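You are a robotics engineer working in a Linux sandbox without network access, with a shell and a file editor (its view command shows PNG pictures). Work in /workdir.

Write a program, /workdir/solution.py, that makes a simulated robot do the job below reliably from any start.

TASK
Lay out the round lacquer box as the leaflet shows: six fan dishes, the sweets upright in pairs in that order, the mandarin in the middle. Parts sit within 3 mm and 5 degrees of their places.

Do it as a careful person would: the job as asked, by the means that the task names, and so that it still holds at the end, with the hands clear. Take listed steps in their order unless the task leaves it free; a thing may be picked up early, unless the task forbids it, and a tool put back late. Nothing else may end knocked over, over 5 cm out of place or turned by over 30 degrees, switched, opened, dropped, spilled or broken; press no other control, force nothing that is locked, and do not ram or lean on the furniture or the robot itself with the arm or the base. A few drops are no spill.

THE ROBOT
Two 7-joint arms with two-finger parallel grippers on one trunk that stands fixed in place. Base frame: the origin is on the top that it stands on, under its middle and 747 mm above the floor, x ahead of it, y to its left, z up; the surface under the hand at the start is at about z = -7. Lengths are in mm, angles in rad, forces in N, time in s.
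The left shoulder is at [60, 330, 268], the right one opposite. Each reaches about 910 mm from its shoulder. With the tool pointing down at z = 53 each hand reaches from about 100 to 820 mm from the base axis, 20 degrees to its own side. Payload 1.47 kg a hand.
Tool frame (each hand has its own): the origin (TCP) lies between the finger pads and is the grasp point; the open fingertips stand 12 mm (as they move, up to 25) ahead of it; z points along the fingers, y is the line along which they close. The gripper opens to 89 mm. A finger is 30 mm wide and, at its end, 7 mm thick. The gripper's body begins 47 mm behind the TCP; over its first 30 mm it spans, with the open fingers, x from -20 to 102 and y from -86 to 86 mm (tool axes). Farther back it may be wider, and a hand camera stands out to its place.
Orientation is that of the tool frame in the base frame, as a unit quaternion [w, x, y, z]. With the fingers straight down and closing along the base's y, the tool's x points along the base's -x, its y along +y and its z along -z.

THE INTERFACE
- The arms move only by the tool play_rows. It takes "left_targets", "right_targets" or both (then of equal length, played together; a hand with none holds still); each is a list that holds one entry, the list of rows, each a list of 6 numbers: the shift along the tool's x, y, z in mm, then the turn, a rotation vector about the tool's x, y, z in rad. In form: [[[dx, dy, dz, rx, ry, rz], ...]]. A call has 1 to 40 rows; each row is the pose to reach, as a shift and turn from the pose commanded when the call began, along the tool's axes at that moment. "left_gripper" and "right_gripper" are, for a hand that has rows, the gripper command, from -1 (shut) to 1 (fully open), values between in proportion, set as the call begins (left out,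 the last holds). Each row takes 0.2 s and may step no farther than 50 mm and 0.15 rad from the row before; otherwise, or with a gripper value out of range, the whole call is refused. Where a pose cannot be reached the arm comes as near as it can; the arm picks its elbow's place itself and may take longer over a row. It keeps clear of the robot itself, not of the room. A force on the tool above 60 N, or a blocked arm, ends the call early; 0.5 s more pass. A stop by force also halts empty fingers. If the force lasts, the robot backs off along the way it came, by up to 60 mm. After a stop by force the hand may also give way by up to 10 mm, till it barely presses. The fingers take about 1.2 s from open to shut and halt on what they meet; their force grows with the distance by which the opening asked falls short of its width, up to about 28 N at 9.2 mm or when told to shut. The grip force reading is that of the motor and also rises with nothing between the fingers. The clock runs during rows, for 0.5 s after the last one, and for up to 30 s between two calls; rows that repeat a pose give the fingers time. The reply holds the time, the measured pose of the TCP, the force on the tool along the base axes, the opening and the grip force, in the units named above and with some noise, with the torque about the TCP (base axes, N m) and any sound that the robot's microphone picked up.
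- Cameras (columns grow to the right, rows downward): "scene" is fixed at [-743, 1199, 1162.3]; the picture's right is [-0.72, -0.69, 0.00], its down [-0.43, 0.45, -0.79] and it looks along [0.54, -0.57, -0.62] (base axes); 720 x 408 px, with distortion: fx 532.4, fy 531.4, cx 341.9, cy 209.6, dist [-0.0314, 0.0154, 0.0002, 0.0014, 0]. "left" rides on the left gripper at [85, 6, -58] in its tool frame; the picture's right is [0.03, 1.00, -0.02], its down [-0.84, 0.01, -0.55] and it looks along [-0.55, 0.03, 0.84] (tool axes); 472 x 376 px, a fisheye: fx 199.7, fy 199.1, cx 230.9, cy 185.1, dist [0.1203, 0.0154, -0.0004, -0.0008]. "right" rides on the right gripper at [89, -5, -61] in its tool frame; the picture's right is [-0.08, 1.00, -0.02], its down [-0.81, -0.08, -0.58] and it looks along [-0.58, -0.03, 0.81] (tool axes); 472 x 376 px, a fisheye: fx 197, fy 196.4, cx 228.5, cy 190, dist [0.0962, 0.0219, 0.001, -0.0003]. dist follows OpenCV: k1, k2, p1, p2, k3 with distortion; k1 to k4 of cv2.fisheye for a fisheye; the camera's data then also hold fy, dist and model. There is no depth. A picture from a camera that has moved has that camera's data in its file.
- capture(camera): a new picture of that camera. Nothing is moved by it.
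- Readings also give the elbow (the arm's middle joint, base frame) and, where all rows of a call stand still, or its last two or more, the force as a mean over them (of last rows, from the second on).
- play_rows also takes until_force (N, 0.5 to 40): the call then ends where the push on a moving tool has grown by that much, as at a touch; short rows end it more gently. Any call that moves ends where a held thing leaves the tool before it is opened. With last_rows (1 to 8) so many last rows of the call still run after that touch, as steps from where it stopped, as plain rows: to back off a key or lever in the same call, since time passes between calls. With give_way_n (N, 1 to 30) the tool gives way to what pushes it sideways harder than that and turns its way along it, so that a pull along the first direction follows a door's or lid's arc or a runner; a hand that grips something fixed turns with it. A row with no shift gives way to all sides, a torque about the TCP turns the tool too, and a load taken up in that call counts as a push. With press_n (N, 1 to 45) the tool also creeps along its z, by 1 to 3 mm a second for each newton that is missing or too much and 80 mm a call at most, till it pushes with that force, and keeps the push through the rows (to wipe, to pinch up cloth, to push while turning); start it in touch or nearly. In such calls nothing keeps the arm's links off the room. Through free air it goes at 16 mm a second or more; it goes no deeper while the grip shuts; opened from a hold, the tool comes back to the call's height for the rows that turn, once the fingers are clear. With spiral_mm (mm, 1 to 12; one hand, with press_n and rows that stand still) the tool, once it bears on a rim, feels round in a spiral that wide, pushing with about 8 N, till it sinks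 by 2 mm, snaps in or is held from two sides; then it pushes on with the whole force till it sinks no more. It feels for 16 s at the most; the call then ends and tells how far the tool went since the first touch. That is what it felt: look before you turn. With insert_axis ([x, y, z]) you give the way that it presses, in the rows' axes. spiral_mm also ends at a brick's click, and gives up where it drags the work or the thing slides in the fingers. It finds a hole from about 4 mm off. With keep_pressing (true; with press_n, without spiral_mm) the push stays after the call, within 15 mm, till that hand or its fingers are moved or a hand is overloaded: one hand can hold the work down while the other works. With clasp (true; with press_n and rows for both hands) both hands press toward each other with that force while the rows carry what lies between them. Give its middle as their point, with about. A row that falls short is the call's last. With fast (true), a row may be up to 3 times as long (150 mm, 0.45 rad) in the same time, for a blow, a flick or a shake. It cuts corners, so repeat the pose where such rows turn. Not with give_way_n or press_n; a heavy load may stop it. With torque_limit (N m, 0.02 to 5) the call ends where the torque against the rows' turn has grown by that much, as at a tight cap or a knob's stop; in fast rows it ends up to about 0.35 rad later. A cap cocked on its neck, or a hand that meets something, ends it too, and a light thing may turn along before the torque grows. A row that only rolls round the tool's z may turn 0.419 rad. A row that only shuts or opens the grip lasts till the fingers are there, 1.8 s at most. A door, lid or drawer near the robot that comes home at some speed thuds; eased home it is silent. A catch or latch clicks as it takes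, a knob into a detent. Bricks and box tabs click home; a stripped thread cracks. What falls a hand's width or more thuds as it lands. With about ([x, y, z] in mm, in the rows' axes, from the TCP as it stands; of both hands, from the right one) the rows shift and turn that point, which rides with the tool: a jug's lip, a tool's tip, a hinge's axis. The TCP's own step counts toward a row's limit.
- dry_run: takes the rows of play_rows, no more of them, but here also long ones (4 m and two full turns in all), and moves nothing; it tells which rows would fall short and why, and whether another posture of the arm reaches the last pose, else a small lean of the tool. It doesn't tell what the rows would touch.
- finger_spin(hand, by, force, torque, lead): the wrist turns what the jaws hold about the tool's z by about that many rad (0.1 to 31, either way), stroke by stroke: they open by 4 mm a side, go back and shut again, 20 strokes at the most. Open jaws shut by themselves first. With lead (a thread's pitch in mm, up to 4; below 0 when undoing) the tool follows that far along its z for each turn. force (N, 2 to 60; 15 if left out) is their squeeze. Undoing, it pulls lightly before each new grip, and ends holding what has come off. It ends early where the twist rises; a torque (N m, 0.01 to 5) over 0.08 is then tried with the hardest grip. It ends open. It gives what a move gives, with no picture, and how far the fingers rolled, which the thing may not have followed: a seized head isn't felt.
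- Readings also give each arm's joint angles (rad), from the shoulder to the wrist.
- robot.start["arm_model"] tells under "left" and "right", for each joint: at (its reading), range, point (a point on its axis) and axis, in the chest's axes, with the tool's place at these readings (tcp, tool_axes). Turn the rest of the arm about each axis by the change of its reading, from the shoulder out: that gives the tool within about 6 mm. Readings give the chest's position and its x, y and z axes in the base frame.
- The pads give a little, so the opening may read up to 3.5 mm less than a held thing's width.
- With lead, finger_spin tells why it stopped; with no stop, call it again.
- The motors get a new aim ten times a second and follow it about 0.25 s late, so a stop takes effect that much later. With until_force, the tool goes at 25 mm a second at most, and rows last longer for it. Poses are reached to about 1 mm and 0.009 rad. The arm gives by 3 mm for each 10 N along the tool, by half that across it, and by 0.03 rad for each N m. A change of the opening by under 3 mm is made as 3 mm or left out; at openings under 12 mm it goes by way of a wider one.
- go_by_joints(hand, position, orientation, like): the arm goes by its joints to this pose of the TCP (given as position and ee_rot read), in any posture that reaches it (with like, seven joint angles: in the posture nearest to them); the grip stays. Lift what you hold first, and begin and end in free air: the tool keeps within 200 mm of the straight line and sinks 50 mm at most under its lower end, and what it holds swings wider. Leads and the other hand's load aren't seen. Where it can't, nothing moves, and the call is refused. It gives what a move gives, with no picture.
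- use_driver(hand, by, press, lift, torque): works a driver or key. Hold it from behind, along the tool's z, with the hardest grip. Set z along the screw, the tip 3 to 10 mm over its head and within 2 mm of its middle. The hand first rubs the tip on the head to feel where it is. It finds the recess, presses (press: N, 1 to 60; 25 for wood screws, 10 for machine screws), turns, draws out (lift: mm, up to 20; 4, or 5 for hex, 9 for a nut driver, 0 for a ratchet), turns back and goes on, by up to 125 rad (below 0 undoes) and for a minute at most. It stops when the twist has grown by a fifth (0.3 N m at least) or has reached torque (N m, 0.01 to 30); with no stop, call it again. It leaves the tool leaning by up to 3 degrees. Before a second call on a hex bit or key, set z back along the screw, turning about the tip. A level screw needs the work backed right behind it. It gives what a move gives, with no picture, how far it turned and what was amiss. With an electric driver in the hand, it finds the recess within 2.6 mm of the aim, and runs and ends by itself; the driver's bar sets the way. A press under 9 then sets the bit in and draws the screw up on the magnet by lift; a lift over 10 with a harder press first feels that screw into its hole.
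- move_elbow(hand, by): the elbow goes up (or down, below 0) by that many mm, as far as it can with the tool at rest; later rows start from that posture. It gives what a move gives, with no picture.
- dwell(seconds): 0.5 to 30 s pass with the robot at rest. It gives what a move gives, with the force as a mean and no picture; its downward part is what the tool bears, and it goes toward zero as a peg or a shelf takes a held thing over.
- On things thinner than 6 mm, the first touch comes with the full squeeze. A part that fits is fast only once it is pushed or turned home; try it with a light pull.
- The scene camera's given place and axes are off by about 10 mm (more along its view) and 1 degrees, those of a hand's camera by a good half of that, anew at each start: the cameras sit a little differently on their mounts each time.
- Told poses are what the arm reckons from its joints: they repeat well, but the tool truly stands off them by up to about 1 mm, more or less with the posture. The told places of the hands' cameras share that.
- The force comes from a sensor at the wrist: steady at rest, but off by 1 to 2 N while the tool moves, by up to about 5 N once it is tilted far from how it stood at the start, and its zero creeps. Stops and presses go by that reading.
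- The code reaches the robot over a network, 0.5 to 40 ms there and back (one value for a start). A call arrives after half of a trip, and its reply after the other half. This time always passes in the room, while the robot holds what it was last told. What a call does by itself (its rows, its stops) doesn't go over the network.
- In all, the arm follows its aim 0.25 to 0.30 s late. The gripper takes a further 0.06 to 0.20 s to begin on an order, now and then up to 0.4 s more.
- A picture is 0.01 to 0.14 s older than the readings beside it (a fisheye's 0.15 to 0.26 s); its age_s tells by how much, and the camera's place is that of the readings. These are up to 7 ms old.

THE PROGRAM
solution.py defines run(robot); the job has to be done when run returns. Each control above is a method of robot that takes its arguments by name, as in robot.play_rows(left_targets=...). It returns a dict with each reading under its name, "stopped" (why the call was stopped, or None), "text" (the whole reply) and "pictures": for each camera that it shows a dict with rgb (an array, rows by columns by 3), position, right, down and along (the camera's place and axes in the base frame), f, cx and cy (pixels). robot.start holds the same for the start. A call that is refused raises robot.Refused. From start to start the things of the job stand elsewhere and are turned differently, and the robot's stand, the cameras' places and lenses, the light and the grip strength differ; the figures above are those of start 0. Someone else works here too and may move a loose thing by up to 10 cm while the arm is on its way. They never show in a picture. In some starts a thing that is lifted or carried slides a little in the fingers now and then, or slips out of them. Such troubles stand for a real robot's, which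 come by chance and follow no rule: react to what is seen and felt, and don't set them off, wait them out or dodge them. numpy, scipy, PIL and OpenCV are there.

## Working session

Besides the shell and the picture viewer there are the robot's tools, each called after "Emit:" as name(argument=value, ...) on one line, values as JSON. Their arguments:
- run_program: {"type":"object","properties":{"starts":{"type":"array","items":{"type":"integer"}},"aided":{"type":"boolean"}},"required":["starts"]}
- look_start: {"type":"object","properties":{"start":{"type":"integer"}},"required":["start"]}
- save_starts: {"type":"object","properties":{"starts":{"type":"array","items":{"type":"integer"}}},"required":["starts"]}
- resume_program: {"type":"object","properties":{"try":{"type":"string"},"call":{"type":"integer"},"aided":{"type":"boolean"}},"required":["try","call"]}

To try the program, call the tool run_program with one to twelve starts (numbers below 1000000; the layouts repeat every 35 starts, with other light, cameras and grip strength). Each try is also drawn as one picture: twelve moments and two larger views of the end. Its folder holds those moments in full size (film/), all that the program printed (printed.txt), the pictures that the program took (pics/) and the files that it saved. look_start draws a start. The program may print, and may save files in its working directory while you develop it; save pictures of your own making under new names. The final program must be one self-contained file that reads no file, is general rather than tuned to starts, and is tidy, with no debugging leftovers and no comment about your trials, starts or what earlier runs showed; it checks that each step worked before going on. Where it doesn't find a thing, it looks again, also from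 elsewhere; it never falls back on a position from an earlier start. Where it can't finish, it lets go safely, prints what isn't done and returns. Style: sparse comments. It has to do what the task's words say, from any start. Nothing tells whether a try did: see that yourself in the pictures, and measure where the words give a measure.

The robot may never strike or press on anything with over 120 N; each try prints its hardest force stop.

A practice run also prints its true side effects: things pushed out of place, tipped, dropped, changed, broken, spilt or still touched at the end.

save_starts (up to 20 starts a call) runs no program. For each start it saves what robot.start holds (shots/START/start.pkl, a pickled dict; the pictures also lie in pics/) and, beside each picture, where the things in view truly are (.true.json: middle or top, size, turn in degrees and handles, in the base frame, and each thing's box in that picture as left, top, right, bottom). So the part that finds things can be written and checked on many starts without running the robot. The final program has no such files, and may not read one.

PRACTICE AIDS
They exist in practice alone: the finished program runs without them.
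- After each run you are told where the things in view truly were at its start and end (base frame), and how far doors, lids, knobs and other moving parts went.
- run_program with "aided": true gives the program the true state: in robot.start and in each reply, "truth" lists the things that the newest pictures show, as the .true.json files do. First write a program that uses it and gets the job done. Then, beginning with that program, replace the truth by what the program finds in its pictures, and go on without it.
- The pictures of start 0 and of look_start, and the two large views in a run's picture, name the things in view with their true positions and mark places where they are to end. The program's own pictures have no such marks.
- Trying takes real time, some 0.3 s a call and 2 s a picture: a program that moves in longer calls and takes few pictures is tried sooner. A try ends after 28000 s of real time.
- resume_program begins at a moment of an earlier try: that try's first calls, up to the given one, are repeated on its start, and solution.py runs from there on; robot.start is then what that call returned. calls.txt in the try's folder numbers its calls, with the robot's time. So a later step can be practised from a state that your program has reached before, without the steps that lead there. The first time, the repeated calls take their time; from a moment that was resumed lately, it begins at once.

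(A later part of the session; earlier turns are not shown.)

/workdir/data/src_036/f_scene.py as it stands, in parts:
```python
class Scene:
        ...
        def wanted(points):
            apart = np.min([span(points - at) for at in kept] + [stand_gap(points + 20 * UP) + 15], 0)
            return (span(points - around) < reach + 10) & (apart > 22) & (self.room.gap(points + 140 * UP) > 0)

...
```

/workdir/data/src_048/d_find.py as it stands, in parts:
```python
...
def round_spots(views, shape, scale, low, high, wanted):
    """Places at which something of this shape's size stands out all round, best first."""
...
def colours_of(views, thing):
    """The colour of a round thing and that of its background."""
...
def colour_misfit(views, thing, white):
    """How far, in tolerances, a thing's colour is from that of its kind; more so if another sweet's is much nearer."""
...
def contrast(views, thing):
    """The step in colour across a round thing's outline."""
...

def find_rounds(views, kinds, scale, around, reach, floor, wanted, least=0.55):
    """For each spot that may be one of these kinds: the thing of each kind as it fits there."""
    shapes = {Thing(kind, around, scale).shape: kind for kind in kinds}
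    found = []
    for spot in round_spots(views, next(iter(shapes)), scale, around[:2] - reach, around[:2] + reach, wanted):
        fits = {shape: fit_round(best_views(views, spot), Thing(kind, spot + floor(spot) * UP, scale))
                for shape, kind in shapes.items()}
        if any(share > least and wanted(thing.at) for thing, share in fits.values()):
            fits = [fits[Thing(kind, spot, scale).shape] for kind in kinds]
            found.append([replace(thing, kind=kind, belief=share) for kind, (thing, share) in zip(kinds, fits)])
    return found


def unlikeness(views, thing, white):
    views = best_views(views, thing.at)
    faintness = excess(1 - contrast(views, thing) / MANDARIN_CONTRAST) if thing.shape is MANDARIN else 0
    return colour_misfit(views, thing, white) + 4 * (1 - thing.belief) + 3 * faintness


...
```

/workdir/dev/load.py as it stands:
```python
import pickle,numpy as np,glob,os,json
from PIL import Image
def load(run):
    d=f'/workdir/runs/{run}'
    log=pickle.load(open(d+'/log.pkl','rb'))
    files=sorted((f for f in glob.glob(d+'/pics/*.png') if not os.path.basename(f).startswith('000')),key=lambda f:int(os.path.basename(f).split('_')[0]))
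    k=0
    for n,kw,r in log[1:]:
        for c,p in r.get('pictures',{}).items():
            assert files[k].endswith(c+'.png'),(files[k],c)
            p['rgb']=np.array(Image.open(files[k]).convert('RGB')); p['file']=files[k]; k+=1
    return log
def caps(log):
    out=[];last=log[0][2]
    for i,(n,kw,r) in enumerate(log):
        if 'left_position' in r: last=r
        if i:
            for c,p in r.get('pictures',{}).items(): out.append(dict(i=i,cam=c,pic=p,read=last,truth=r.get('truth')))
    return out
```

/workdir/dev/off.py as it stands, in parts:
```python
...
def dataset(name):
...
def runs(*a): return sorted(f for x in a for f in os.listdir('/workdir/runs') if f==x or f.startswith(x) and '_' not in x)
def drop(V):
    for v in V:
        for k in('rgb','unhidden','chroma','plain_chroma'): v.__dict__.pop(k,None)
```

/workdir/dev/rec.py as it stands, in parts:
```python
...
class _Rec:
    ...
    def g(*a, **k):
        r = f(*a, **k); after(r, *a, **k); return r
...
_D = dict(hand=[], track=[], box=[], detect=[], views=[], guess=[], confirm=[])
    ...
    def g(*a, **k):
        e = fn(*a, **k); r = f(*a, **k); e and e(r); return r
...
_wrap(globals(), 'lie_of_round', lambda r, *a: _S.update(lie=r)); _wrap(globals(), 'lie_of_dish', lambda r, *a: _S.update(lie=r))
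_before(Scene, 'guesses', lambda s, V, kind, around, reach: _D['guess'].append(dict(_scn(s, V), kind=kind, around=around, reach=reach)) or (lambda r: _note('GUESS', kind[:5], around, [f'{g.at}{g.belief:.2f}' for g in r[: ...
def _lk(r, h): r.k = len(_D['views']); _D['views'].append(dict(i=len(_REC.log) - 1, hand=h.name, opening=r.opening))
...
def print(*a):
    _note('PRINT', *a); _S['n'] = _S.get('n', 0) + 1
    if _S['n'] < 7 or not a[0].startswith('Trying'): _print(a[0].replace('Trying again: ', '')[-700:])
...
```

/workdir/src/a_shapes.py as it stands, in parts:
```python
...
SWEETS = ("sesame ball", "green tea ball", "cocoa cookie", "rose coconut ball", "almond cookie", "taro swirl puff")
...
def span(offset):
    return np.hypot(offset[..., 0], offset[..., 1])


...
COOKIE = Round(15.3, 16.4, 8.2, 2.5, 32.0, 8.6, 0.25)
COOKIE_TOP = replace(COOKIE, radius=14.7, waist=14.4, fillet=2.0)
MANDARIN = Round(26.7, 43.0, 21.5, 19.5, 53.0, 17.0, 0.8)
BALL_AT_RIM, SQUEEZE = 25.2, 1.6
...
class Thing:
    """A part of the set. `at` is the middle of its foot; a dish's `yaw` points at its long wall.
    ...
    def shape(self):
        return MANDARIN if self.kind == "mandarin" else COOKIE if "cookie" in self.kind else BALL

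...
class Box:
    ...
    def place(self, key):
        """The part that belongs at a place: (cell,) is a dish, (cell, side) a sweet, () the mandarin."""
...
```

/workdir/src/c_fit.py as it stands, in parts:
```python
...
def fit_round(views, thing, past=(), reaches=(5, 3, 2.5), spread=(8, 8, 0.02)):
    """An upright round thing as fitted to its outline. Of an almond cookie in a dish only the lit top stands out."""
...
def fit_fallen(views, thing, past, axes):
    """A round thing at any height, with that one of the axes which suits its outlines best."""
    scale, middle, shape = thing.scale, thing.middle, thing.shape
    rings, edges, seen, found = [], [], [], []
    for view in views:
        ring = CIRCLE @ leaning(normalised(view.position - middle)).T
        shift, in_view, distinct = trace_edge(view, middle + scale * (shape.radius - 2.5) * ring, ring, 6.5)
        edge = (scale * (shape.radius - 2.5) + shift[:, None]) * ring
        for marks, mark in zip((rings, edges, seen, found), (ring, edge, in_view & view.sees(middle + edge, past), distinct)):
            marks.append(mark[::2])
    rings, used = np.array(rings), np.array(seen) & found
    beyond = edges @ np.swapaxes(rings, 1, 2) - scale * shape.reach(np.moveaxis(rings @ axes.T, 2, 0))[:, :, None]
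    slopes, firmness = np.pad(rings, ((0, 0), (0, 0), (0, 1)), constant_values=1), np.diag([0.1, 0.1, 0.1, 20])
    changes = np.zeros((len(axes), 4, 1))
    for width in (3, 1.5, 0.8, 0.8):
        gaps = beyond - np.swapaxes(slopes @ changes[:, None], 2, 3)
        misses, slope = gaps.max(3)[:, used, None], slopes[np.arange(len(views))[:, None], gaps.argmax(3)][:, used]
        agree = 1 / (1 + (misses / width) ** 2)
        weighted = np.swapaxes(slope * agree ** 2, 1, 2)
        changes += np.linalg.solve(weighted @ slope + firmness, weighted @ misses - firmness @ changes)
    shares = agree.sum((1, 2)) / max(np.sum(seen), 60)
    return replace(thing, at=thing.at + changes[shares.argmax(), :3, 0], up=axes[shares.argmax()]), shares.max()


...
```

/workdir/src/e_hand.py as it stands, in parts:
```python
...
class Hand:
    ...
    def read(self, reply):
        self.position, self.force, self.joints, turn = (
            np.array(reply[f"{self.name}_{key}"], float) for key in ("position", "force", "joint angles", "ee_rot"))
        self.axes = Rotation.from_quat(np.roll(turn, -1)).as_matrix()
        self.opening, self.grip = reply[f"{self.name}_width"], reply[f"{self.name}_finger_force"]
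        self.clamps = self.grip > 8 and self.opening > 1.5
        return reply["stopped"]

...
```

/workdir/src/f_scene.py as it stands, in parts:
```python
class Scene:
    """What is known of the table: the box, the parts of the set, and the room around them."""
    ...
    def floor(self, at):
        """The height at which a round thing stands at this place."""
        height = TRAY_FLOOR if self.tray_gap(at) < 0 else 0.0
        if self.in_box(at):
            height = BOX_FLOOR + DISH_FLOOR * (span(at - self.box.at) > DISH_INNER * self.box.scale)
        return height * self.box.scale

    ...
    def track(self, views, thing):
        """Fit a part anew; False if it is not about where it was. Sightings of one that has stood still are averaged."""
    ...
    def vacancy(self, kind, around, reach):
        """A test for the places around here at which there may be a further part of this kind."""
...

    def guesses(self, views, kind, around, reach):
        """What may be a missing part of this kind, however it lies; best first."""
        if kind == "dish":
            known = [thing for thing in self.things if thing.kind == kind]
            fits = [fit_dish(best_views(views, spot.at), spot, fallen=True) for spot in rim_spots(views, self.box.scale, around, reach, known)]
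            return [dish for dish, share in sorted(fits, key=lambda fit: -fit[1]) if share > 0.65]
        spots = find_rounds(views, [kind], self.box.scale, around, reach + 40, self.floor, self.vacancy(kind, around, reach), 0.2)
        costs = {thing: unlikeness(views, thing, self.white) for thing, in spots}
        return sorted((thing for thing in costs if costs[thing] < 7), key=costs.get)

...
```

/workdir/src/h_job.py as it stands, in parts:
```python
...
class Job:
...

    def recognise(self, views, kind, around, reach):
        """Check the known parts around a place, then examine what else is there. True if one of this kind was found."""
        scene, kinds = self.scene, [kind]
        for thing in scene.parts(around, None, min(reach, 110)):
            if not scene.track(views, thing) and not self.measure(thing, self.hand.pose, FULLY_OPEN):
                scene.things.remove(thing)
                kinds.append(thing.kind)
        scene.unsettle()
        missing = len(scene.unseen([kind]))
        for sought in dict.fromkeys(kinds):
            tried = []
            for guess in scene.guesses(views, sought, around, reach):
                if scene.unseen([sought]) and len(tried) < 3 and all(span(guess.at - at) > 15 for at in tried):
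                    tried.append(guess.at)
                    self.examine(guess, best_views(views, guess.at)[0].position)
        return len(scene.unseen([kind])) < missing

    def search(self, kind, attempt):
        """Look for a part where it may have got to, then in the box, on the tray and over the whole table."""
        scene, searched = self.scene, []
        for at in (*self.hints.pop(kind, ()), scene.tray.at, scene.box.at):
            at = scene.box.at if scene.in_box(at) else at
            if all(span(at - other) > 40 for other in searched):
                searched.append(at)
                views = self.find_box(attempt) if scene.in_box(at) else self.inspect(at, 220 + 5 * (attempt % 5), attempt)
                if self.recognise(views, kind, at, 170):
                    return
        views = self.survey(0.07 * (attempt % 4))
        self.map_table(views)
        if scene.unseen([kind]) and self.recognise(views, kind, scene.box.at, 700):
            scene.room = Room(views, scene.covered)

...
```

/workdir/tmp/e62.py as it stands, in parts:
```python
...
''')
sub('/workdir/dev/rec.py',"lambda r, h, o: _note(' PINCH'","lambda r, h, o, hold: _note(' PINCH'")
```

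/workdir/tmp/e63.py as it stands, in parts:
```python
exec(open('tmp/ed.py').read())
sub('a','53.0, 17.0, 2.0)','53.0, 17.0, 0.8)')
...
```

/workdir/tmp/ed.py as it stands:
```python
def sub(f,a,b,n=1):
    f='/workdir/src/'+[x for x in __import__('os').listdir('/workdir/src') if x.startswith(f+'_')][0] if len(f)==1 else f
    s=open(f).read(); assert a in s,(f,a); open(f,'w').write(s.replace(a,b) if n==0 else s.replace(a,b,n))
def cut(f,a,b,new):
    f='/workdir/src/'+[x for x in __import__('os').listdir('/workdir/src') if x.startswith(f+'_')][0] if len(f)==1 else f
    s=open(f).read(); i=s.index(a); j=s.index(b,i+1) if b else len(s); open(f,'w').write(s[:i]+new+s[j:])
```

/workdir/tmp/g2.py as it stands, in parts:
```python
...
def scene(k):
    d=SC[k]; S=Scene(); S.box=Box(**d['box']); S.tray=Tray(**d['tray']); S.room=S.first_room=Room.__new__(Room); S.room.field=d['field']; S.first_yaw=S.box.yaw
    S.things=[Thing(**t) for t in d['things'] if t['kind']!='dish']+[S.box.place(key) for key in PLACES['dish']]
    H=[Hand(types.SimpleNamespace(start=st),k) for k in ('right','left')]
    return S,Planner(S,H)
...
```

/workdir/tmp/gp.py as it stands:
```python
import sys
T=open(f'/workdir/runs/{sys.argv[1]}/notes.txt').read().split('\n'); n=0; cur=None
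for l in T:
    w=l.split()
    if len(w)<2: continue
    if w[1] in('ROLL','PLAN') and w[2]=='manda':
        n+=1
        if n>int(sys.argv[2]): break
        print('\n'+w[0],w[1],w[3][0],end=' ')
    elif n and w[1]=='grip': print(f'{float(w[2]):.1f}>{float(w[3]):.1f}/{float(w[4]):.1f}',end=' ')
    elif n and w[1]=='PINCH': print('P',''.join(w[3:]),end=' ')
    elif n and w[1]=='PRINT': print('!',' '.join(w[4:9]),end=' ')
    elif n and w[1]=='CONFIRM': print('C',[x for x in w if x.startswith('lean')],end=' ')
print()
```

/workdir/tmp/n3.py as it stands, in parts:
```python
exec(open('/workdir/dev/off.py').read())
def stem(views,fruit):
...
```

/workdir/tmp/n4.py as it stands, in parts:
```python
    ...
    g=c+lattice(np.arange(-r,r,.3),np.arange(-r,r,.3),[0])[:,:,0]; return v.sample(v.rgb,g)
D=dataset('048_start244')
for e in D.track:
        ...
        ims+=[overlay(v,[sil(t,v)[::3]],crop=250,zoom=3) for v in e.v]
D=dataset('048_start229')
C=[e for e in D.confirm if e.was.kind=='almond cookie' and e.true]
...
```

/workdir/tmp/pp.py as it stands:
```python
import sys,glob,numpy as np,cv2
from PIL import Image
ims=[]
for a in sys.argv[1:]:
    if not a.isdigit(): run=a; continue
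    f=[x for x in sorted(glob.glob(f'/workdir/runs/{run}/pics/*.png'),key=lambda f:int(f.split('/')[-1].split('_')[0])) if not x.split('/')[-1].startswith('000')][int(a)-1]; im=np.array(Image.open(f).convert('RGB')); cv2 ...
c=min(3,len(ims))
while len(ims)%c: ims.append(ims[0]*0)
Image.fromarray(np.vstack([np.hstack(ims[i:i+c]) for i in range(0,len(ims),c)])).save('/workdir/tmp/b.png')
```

Emit:
run_program(starts=[216,200], aided=true)

```text
start 216: the program ran to its end; ended at 2385 s after 1831 calls; force stops 0; side effects: sweet mandarin broken; picture: runs/051_start216/film.png
truly, at the start (base frame, mm): round lacquer box middle [308.0, -42.0, 6.0], turned -87.0 degrees; fan dish middle [136.0, 105.0, 7.0], turned 104.0 degrees; fan dish middle [232.0, 269.0, 7.0], turned 46.0 degrees; fan dish middle [286.0, 162.0, 7.0], turned -22.0 degrees; fan dish middle [370.0, 315.0, 7.0], turned -84.0 degrees; fan dish middle [424.0, 170.0, 7.0], turned 172.0 degrees; fan dish middle [593.0, 309.0, 7.0], turned 134.0 degrees; sesame ball middle [293.0, -355.0, 13.0], turned -130.0 degrees; sesame ball middle [254.0, -367.0, 13.0], turned -161.0 degrees; green tea ball middle [221.0, -240.0, 13.0], turned -95.0 degrees; green tea ball middle [352.0, -278.0, 13.0], turned -148.0 degrees; cocoa cookie middle [354.0, -339.0, 8.0], turned -25.0 degrees; cocoa cookie middle [417.0, -333.0, 8.0], turned 20.0 degrees; rose coconut ball middle [416.0, -253.0, 13.0], turned -81.0 degrees; rose coconut ball middle [297.0, -231.0, 13.0], turned -154.0 degrees; almond cookie middle [245.0, -327.0, 8.0], turned -118.0 degrees
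truly, at the end (base frame, mm): round lacquer box middle [308.0, -42.0, 6.0], turned -87.0 degrees; fan dish middle [136.0, 105.0, 7.0], turned 104.0 degrees; fan dish middle [232.0, 269.0, 7.0], turned 46.0 degrees; fan dish middle [286.0, 162.0, 7.0], turned -22.0 degrees; fan dish middle [424.0, 170.0, 7.0], turned 172.0 degrees; fan dish middle [593.0, 309.0, 7.0], turned 134.0 degrees; sesame ball middle [293.0, -355.0, 13.0], turned -130.0 degrees; sesame ball middle [254.0, -367.0, 13.0], turned -161.0 degrees; green tea ball middle [221.0, -240.0, 13.0], turned -95.0 degrees; green tea ball middle [352.0, -278.0, 13.0], turned -148.0 degrees; cocoa cookie middle [354.0, -339.0, 8.0], turned -25.0 degrees; cocoa cookie middle [417.0, -333.0, 8.0], turned 20.0 degrees; rose coconut ball middle [416.0, -253.0, 13.0], turned -81.0 degrees; rose coconut ball middle [297.0, -231.0, 13.0], turned -154.0 degrees; almond cookie middle [245.0, -327.0, 8.0], turned -118.0 degrees; almond cookie middle [306.0, -299.0, 8.0], turned 65.0 degrees
tipped 70 191
the mandarin has not arrived
the mandarin has not arrived
the mandarin is not squarely in the fingers
the mandarin has not arrived
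the mandarin is not squarely in the fingers
the mandarin has not arrived
filled 0.10094469585912472 1830
Not done: dish, 6 of 6 not in place
Not done: sesame ball, 2 of 2 not in place
Not done: green tea ball, 2 of 2 not in place
Not done: cocoa cookie, 2 of 2 not in place
Not done: rose coconut ball, 2 of 2 not in place
Not done: almond cookie, 2 of 2 not in place
Not done: taro swirl puff, 2 of 2 not in place
d - - - - - - s - - g - - c - - r - - a - - t - - m 0.1
calls 1832 pics 329 real 1649 s, robot 1582 s

start 200: the program ran to its end; ended at 2500 s after 1716 calls; force stops 0; side effects: none; picture: runs/051_start200/film.png
truly, at the start (base frame, mm): round lacquer box middle [338.0, -68.0, 6.0], turned -88.0 degrees; fan dish middle [169.0, 154.0, 7.0], turned -17.0 degrees; fan dish middle [192.0, 318.0, 7.0], turned -86.0 degrees; fan dish middle [363.0, 200.0, 7.0], turned -100.0 degrees; fan dish middle [351.0, 313.0, 7.0], turned 87.0 degrees; fan dish middle [483.0, 200.0, 7.0], turned -78.0 degrees; fan dish middle [523.0, 359.0, 7.0], turned 16.0 degrees; sesame ball middle [174.0, -305.0, 14.0], turned 113.0 degrees; sesame ball middle [376.0, -388.0, 14.0], turned -11.0 degrees; green tea ball middle [246.0, -351.0, 14.0], turned -92.0 degrees; green tea ball middle [285.0, -248.0, 14.0], turned 48.0 degrees; cocoa cookie middle [300.0, -379.0, 9.0], turned 14.0 degrees; cocoa cookie middle [358.0, -439.0, 9.0], turned 137.0 degrees; rose coconut ball middle [396.0, -338.0, 14.0], turned 121.0 degrees; rose coconut ball middle [348.0, -277.0, 14.0], turned -177.0 degrees; almond cookie middle [196.0, -269.0, 9.0], turned -36.0 degrees
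truly, at the end (base frame, mm): round lacquer box middle [341.0, -68.0, 6.0], turned -88.0 degrees; fan dish middle [169.0, 154.0, 7.0], turned -17.0 degrees; fan dish middle [192.0, 318.0, 7.0], turned -86.0 degrees; fan dish middle [363.0, 200.0, 7.0], turned -100.0 degrees; fan dish middle [351.0, 313.0, 7.0], turned 87.0 degrees; fan dish middle [483.0, 200.0, 7.0], turned -78.0 degrees; fan dish middle [523.0, 359.0, 7.0], turned 16.0 degrees; sesame ball middle [174.0, -305.0, 14.0], turned 113.0 degrees; sesame ball middle [376.0, -388.0, 14.0], turned -11.0 degrees; green tea ball middle [246.0, -351.0, 14.0], turned -92.0 degrees; green tea ball middle [285.0, -248.0, 14.0], turned 48.0 degrees; cocoa cookie middle [300.0, -379.0, 9.0], turned 14.0 degrees; cocoa cookie middle [358.0, -439.0, 9.0], turned 137.0 degrees; rose coconut ball middle [396.0, -338.0, 14.0], turned 121.0 degrees; rose coconut ball middle [348.0, -277.0, 14.0], turned -177.0 degrees; almond cookie middle [196.0, -269.0, 9.0], turned -36.0 degrees
tipped 70 149
the mandarin is not where it was
the mandarin is not where it was
the mandarin is not where it was
the mandarin is not where it was
the mandarin is not where it was
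the mandarin is not where it was
Giving up: a mandarin could not be placed
Not done: dish, 6 of 6 not in place
Not done: sesame ball, 2 of 2 not in place
Not done: green tea ball, 2 of 2 not in place
Not done: cocoa cookie, 2 of 2 not in place
Not done: rose coconut ball, 2 of 2 not in place
Not done: almond cookie, 2 of 2 not in place
Not done: taro swirl puff, 2 of 2 not in place
Not done: mandarin, 1 of 1 not in place
d - - - - - - s - - g - - c - - r - - a - - t - - m -
calls 1717 pics 542 real 1836 s, robot 1671 s
```

```bash
cd /workdir && python tmp/gp.py 051_start216 6 | cut -c1-200; python tmp/gp.py 051_start200 6 | cut -c1-200
```

```text
127/p40 ROLL r 48.2>48.5/0.3 47.8>48.5/0.3 47.3>47.5/0.7 P [0.7,0.6,1.3,0.4,0.4,0.4] 59.2>59.5/0.1 C ['lean70'] 
191/p48 ROLL r 48.2>48.5/0.0 47.8>47.5/0.1 47.3>47.5/0.1 46.9>46.8/0.5 46.4>46.8/0.4 P [0.4,0.1,0.2,0.6,0.2,0.3] 59.2>59.5/0.0 C ['lean103'] 
276/p56 ROLL l 48.2>48.0/0.0 47.8>48.0/0.0 47.3>48.0/0.1 46.9>47.2/0.9 46.4>46.8/0.9 P [0.9,1.0,1.0,0.9,0.9,0.8] 59.2>59.5/0.1 C ['lean52'] C ['lean103'] C ['lean129'] C ['lean167'] C ['lean103'] 
474/p100 PLAN l 48.6>48.8/0.6 48.2>48.8/1.0 47.7>48.0/0.3 47.3>47.5/0.5 46.8>46.8/1.0 P [1.0,0.3,1.1,0.8,0.8,0.4] 59.2>59.5/0.0 ! the mandarin has not arrived C ['lean0'] 
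565/p111 PLAN l 48.6>48.8/0.7 P [0.7,0.9,1.2,0.7,0.7,1.1] 59.2>59.5/0.2 ! the mandarin has not arrived C ['lean52'] C ['lean77'] C ['lean116'] C ['lean52'] C ['lean103'] 
749/p158 PLAN l 48.6>48.5/0.1 48.2>48.5/0.1 47.7>47.5/0.2 47.3>47.5/0.1 46.8>46.5/0.0 P [0.0,0.2,0.0,0.1,0.1,0.2] ! the mandarin is not squarely 58.2>58.5/0.0 C ['lean0'] 

100/p28 ROLL r 49.7>49.9/1.2 P [1.2,1.0,1.6,1.0,1.5,1.4] 60.7>60.8/0.1 C ['lean70'] 
149/p36 ROLL r 49.7>48.8/0.1 49.2>49.5/0.0 48.8>48.8/0.6 P [0.6,0.4,0.8,0.6,0.3,0.2] 60.7>60.8/0.1 C ['lean142'] C ['lean52'] C ['lean154'] C ['lean142'] C ['lean90'] 
342/p80 PLAN r ! the mandarin is not where C ['lean39'] C ['lean52'] 
423/p108 PLAN r ! the mandarin is not where C ['lean39'] C ['lean77'] C ['lean26'] C ['lean65'] 
533/p146 PLAN r ! the mandarin is not where C ['lean142'] C ['lean52'] 
612/p174 PLAN r ! the mandarin is not where C ['lean142'] C ['lean116'] C ['lean13'] 
```

```bash
cd /workdir && W=170 ./nt 051_start200 149 360 | grep -v -E " grip|PINCH|box True" | head -40
```

```text
149/p36 ROLL manda right 0.00 [349.2 -59.6 49.1 4.1 -0.5] None [421.7 86.8 32. 1.2 0.8] [7.2 0. -36.] 65.66
153/p37 track manda True 0.98 
155/p37 lower 0.24 [0.4 -0.6 -0.2] None
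185/p37 held None
186/p37 lower -0.40 [1. -1.4 -0.5] None
187/p37 lower 0.60 [0.9 -1.2 -0.4] None
203/p39 GUESS manda [340.3 -68.2 0.3] ['[411.6 -26.7 11.7]0.80', '[309.6 10.3 11.7]0.70', '[295.2 -62. 7.8]0.90', '[338.5 -137.5 11.7]0.56']
218/p44 CONFIRM manda False [413.3 -26.9 8.] None lean142 s0.52 5.08 true None
233/p49 CONFIRM manda False [307.4 15.4 -4.7] None lean52 s0.33 5.08 true None
248/p54 CONFIRM manda False [291.4 -60.3 -7.2] None lean154 s0.40 5.08 true None
254/p56 GUESS manda [428.1 76.1 0.] ['[411.9 -26.6 11.7]0.76', '[558.6 131.2 -0.]0.65']
269/p61 CONFIRM manda False [412.8 -26.6 8.4] None lean142 s0.53 6.65 true None
297/p66 CONFIRM manda False [558.2 126.6 9.] None lean90 s0.34 6.65 true None
306/p68 track cocoa True 1.00 1.52 0.80 E[-0.5 -0.1 1.]
306/p68 track sesam True 1.00 0.77 0.52 E[0.3 -0.4 1.]
306/p68 track taro True 1.00 0.71 0.62 
306/p68 track green True 0.92 0.99 0.39 E[1.1 -0.8 1.]
306/p68 track green True 0.97 1.20 0.37 E[-0.9 -1.1 1.]
306/p68 track rose True 0.98 0.76 0.34 E[0.9 0.6 1.]
306/p68 track rose True 1.00 0.63 0.38 E[0.1 -1.2 1.]
306/p68 track almon True 1.00 1.02 0.17 
306/p68 GUESS manda [296.2 -325.8 0.] []
326/p74 straighten [0.5 -0.6 -0. 2.4 -0. 1.1 0.]
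340/p80 detect dish (array([340.2, -67.9, 0.3]), 650) unseen m ['d1.20E[0.2 -1. -0.1] 0.7deg', 'd1.19E[-0.1 -1. -0.1] -0.2deg', 'd1.15E[-0.6 -1. -0.1] -0.3deg', 'd1.13E[-
340/p80 detect mandarin (array([340.2, -67.9, 0.3]), 650) unseen ['m1.00[414.1 -26.6 11.7]']
340/p80 track manda True 1.00 0.26 0.65 
342/p80 PLAN manda right 0.47 [413.8 -26.5 50.9 0.9 0.] None [428. 76. 39.2 0.7 0.] [0. 0. -39.2] 65.66
348/p81 track manda False 0.76 0.19 1.56 
351/p82 track manda False 0.63 0.79 1.64 
351/p82 PRINT Trying again: the mandarin is not where it was
359/p84 GUESS manda [340.7 -67.8 0.5] ['[411.8 -26.7 11.7]0.83', '[302.8 8.9 11.7]0.69']
```

```bash
cd /workdir && python tmp/pp.py 051_start200 37 38 81 051_start216 58 101 103
```

```text
(no output)
```

View /workdir/tmp/b.png

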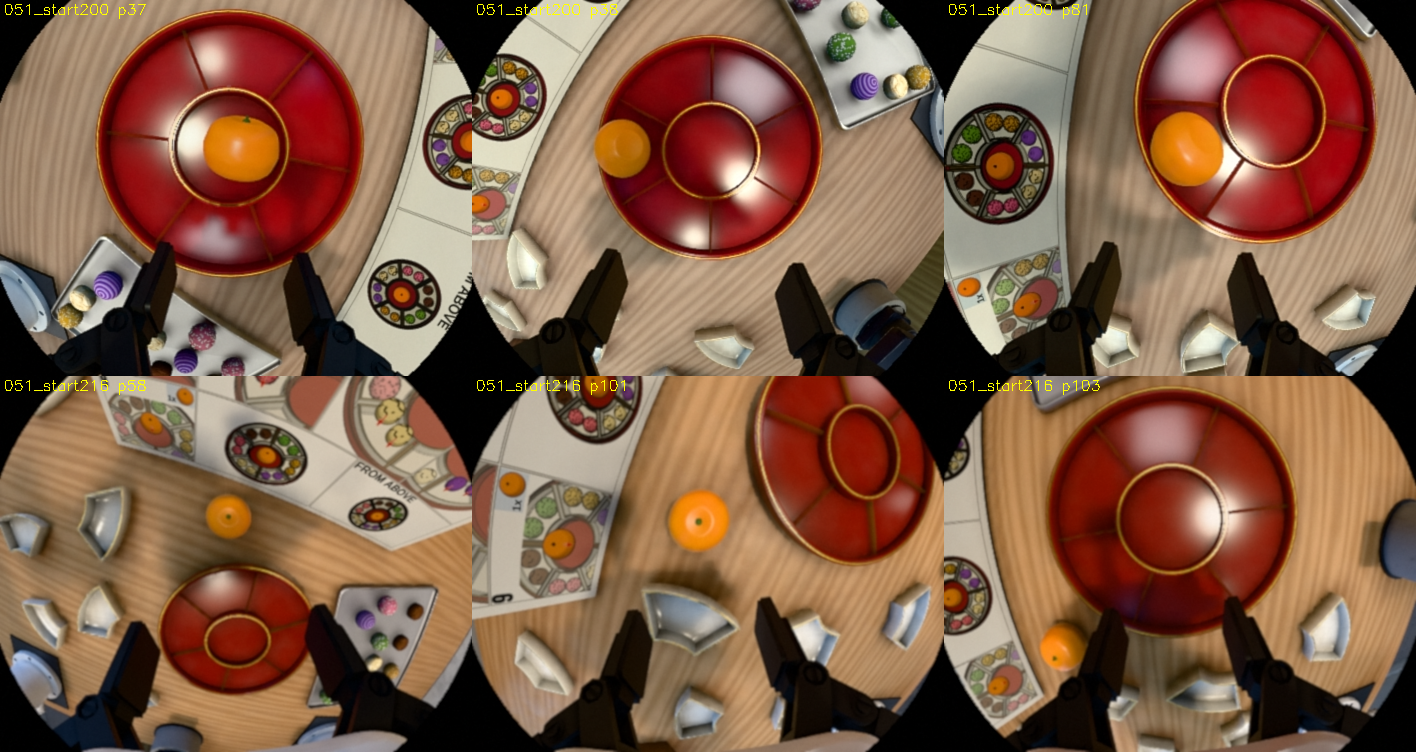

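```bash
cd /workdir && W=150 ./nt 051_start216 276 475 | grep -E "ROLL|GUESS|CONF|detect manda|PLAN"
```

```text
276/p56 ROLL manda left 0.19 [330.4 -52.9 48.3 4.5 -0.5] None [451.3 8.7 28.8 4.4 1.1] [7.3 0. -35.6] 64.24
341/p59 GUESS manda [464. 15.9 0.] ['[467.5 15.9 -0.]1.00', '[547.9 124.5 -0.]0.81', '[521.5 -154.6 0.]0.78', '[383.6 4.9 11.4]0.72']
356/p64 CONFIRM manda False [468.1 14.6 8.8] None lean52 s0.26 5.72 true None
382/p69 CONFIRM manda False [546.7 117.8 7.9] None lean103 s0.30 5.72 true None
402/p74 CONFIRM manda False [521.9 -140.7 10.1] None lean129 s0.28 5.72 true None
411/p76 GUESS manda [307.3 -42.3 0.] ['[274.3 34.2 11.4]0.67', '[312. -110.7 11.4]0.55']
426/p81 CONFIRM manda False [271.3 34.4 3.8] None lean167 s0.34 3.05 true None
441/p86 CONFIRM manda False [313.8 -115.4 2.] None lean103 s0.30 3.05 true None
447/p88 GUESS manda [323.1 -295.6 0.] []
473/p100 detect mandarin (array([307.6, -42.6, -1.2]), 650) unseen ['m1.00[437.4 73.6 -0.]']
474/p100 PLAN manda left 0.47 [437.4 73.6 38.9 2.6 0.] () [307.6 -42.6 45.3 2.6 0.] [0. 0. -38.9] 64.24
```

```bash
cd /workdir && python - <<'E'
exec(open('tmp/ed.py').read())
sub('a','53.0, 17.0, 0.8)','53.0, 17.0, 1.8)')
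E
cat > tmp/n8.py <<'E'
exec(open('/workdir/dev/off.py').read())
class Free:
    def gap(s,p): return np.full(p.shape[:-1],50.)
for name,true in (('048_start229',[256.5,206.5,0]),('048_start244',[255.5,-450,0])):
    D=dataset(name); k=0
    for e in D.guess:
        if e.kind!='almond cookie' or e.reach>200 or span(e.around-e.box.at)>10: continue
        s=Scene(); s.box=e.box; s.tray=e.past[0]; s.things=list(e.things); s.white=e.white; s.first_room=s.room=Free()
        if any(span(t.at-true)<10 and t.kind!='dish' for t in s.things): continue
        G=s.guesses(e.v,e.kind,e.around,e.reach)
        sp=round_spots(e.v,COOKIE,s.box.scale,e.around[:2]-210,e.around[:2]+210,s.vacancy(e.kind,e.around,e.reach))
        f,sh=fit_round(e.v,Thing(e.kind,np.r_[true[:2],s.floor(np.array(true))],s.box.scale))
        print(name[9:],e.n,'spot',[i for i,p in enumerate(sp) if span(p-true)<8],'fit %.2f col %.1f'%(sh,colour_misfit(e.v,f,s.white)),colours_of(e.v,f)[0]-colours_of(e.v,f)[1],[('*' if span(g.at-true)<8 else '')+'%.1f'%unlikeness(e.v,g,s.white) for g in G[:7]]); drop(e.v); k+=1
        if k>5: break
E
python tmp/n8.py
```

```text
229 130 spot [] fit 0.95 col 2.4 [-0.07  0.2   0.4 ] ['2.2', '2.5', '*2.6', '3.9', '4.1', '4.5']
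229 228 spot [8] fit 1.00 col 2.9 [-0.07  0.21  0.3 ] ['2.6', '*2.9', '3.6', '3.9', '4.3', '4.4', '4.9']
229 275 spot [] fit 0.94 col 2.2 [-0.06  0.17  0.36] ['2.2', '*2.4', '3.1', '4.2', '4.3', '4.7', '5.0']
229 309 spot [] fit 1.00 col 2.6 [-0.07  0.18  0.35] ['*2.6', '3.0', '3.4', '4.0', '4.1', '4.3', '5.0']
229 372 spot [8] fit 1.00 col 3.5 [-0.06  0.23  0.24] ['3.0', '3.1', '*3.5', '3.9', '3.9', '4.4', '4.4']
229 435 spot [] fit 1.00 col 2.8 [-0.07  0.21  0.36] ['*2.8', '3.0', '3.3', '3.8', '4.0', '4.3', '4.5']
244 110 spot [] fit 0.84 col 1.0 [0.03 0.   0.3 ] ['*3.1', '3.3', '3.3', '4.6', '5.0', '5.8']
244 176 spot [] fit 0.83 col 1.4 [0.02 0.02 0.36] ['*2.6', '3.2', '3.4', '4.2', '4.7', '4.8', '5.2']
244 242 spot [] fit 0.83 col 2.7 [ 0.03 -0.02  0.41] ['*2.2', '2.9', '3.1', '3.1', '3.7', '4.2', '4.7']
244 305 spot [] fit 0.70 col 2.3 [ 0.04 -0.03  0.27] ['*2.7', '2.8', '2.9', '2.9', '3.3', '3.7', '4.1']
244 354 spot [] fit 0.95 col 2.3 [ 0.05 -0.03  0.31] ['*2.2', '2.9', '3.1', '3.2', '5.0', '5.7', '6.5']
```

```bash
cd /workdir && cat > tmp/n9.py <<'E'
exec(open('/workdir/dev/off.py').read())
P=[];N=[]
for name in runs('042','043','044','045','046','048'):
    try: D=dataset(name)
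    except Exception as ex: continue
    seen=set()
    def rec(e,t,past):
        f,s=fit_round(e.v,t,past); return (s,contrast(e.v,f),colour_misfit(e.v,f,e.white),span(f.at-t.at),name,e.n)
    for e in D.track[:700]:
        if e.was.kind=='almond cookie' and e.ok and e.was.place and e.n<200:
            P.append(rec(e,e.was,e.past)); drop(e.v)
        elif e.was.kind in SWEETS and e.was.place and e.was.place[0] not in seen and len(e.v)==1:
            seen.add(e.was.place[0]); t=replace(e.box.place((e.was.place[0],-e.was.place[1])),kind='almond cookie')
            if all(span(p.at-t.at)>25 for p in e.past if getattr(p,'kind','dish')!='dish'): N.append(rec(e,t,e.past+[e.now])); drop(e.v)
pickle.dump((P,N),open('/workdir/tmp/pn.pkl','wb'))
for X in (P,N):
    A=np.array([x[:4] for x in X]); print(len(A)); print(np.percentile(A,[0,1,5,50,95,99,100],axis=0).T)
ok=lambda x: x[0]>.58 and x[1]>.085 and x[2]<6
print('missed',[(np.round(x[:4],2).tolist(),x[4][2:],x[5]) for x in P if not ok(x)][:12],sum(not ok(x) for x in P))
print('false',[(np.round(x[:4],2).tolist(),x[4][2:],x[5]) for x in N if ok(x)][:12],sum(ok(x) for x in N))
E
time python tmp/n9.py
```

```text
1421
[[0.46 0.65 0.74 0.92 1.   1.   1.  ]
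 [0.08 0.1  0.14 0.22 0.35 0.45 0.51]
 [0.15 0.56 0.82 1.92 3.05 3.71 4.51]
 [0.01 0.09 0.19 0.79 2.09 3.53 4.88]]
303
[[0.28 0.32 0.35 0.49 0.68 0.78 0.85]
 [0.01 0.01 0.02 0.04 0.09 0.11 0.36]
 [0.84 1.12 2.41 3.42 4.45 5.51 5.71]
 [0.54 1.11 2.05 4.23 7.35 9.19 9.54]]
missed [([0.56, 0.08, 1.43, 1.87], '2_start89', 129), ([0.49, 0.1, 1.1, 0.45], '2_start89', 151), ([0.46, 0.1, 1.12, 0.3], '2_start89', 152), ([0.46, 0.17, 0.46, 2.8], '6_start1006', 153), ([0.96, 0.08, 1.29, 1.22], '8_start229', 181)] 5
false [([0.75, 0.09, 4.07, 8.98], '2_start85', 73), ([0.65, 0.09, 4.75, 5.17], '3_start107', 89), ([0.68, 0.1, 3.68, 6.9], '6_start171', 75), ([0.78, 0.36, 1.73, 3.16], '8_start229', 210), ([0.61, 0.09, 3.46, 7.37], '8_start240', 66), ([0.85, 0.18, 1.47, 1.11], '8_start244', 208)] 6
real	1m44.771s
user	1m40.121s
sys	0m3.015s
```

```bash
cd /workdir && cat > tmp/e64.py <<'E'
exec(open('tmp/ed.py').read())
sub('d','floor, wanted, least=0.55):','floor, wanted, least=0.55, hints=()):')
sub('d','''    found = []
    for spot in round_spots(views, next(iter(shapes)), scale, around[:2] - reach, around[:2] + reach, wanted):
''','''    found, hinted = [], [at * [1, 1, 0] for at in hints if wanted(at)]
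    for spot in hinted + round_spots(views, next(iter(shapes)), scale, around[:2] - reach, around[:2] + reach, wanted):
''')
sub('f','def guesses(self, views, kind, around, reach):','def guesses(self, views, kind, around, reach, hints):')
sub('f','''        spots = find_rounds(views, [kind], self.box.scale, around, reach + 40, self.floor, self.vacancy(kind, around, reach), 0.2)
        costs = {thing: unlikeness(views, thing, self.white) for thing, in spots}
''','''        vacant = self.vacancy(kind, around, reach)
        spots = find_rounds(views, [kind], self.box.scale, around, reach + 40, self.floor, vacant, 0.2, hints)
        costs = {thing: unlikeness(views, thing, self.white) - any(span(thing.at - at) < 3 for at in hints) for thing, in spots}
''')
sub('h','''    def recognise(self, views, kind, around, reach):''','''    def recognise(self, views, kind, around, reach, hints=()):''')
sub('h','''                kinds.append(thing.kind)
''','''                kinds, hints = kinds + [thing.kind], (*hints, thing.at)
''')
sub('h','scene.guesses(views, sought, around, reach)','scene.guesses(views, sought, around, reach, hints)')
sub('h','''        scene, searched = self.scene, []
        for at in (*self.hints.pop(kind, ()), scene.tray.at, scene.box.at):''','''        scene, hints, searched = self.scene, self.hints.pop(kind, ()), []
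        for at in (*hints, scene.tray.at, scene.box.at):''')
sub('h','self.recognise(views, kind, at, 170)','self.recognise(views, kind, at, 170, hints)')
sub('/workdir/dev/rec.py',"lambda s, V, kind, around, reach: _D['guess']","lambda s, V, kind, around, reach, hints: _D['guess']")
E
python tmp/e64.py; ./mk; cp -r src data/src_052
```

```text
2434 solution.py
```

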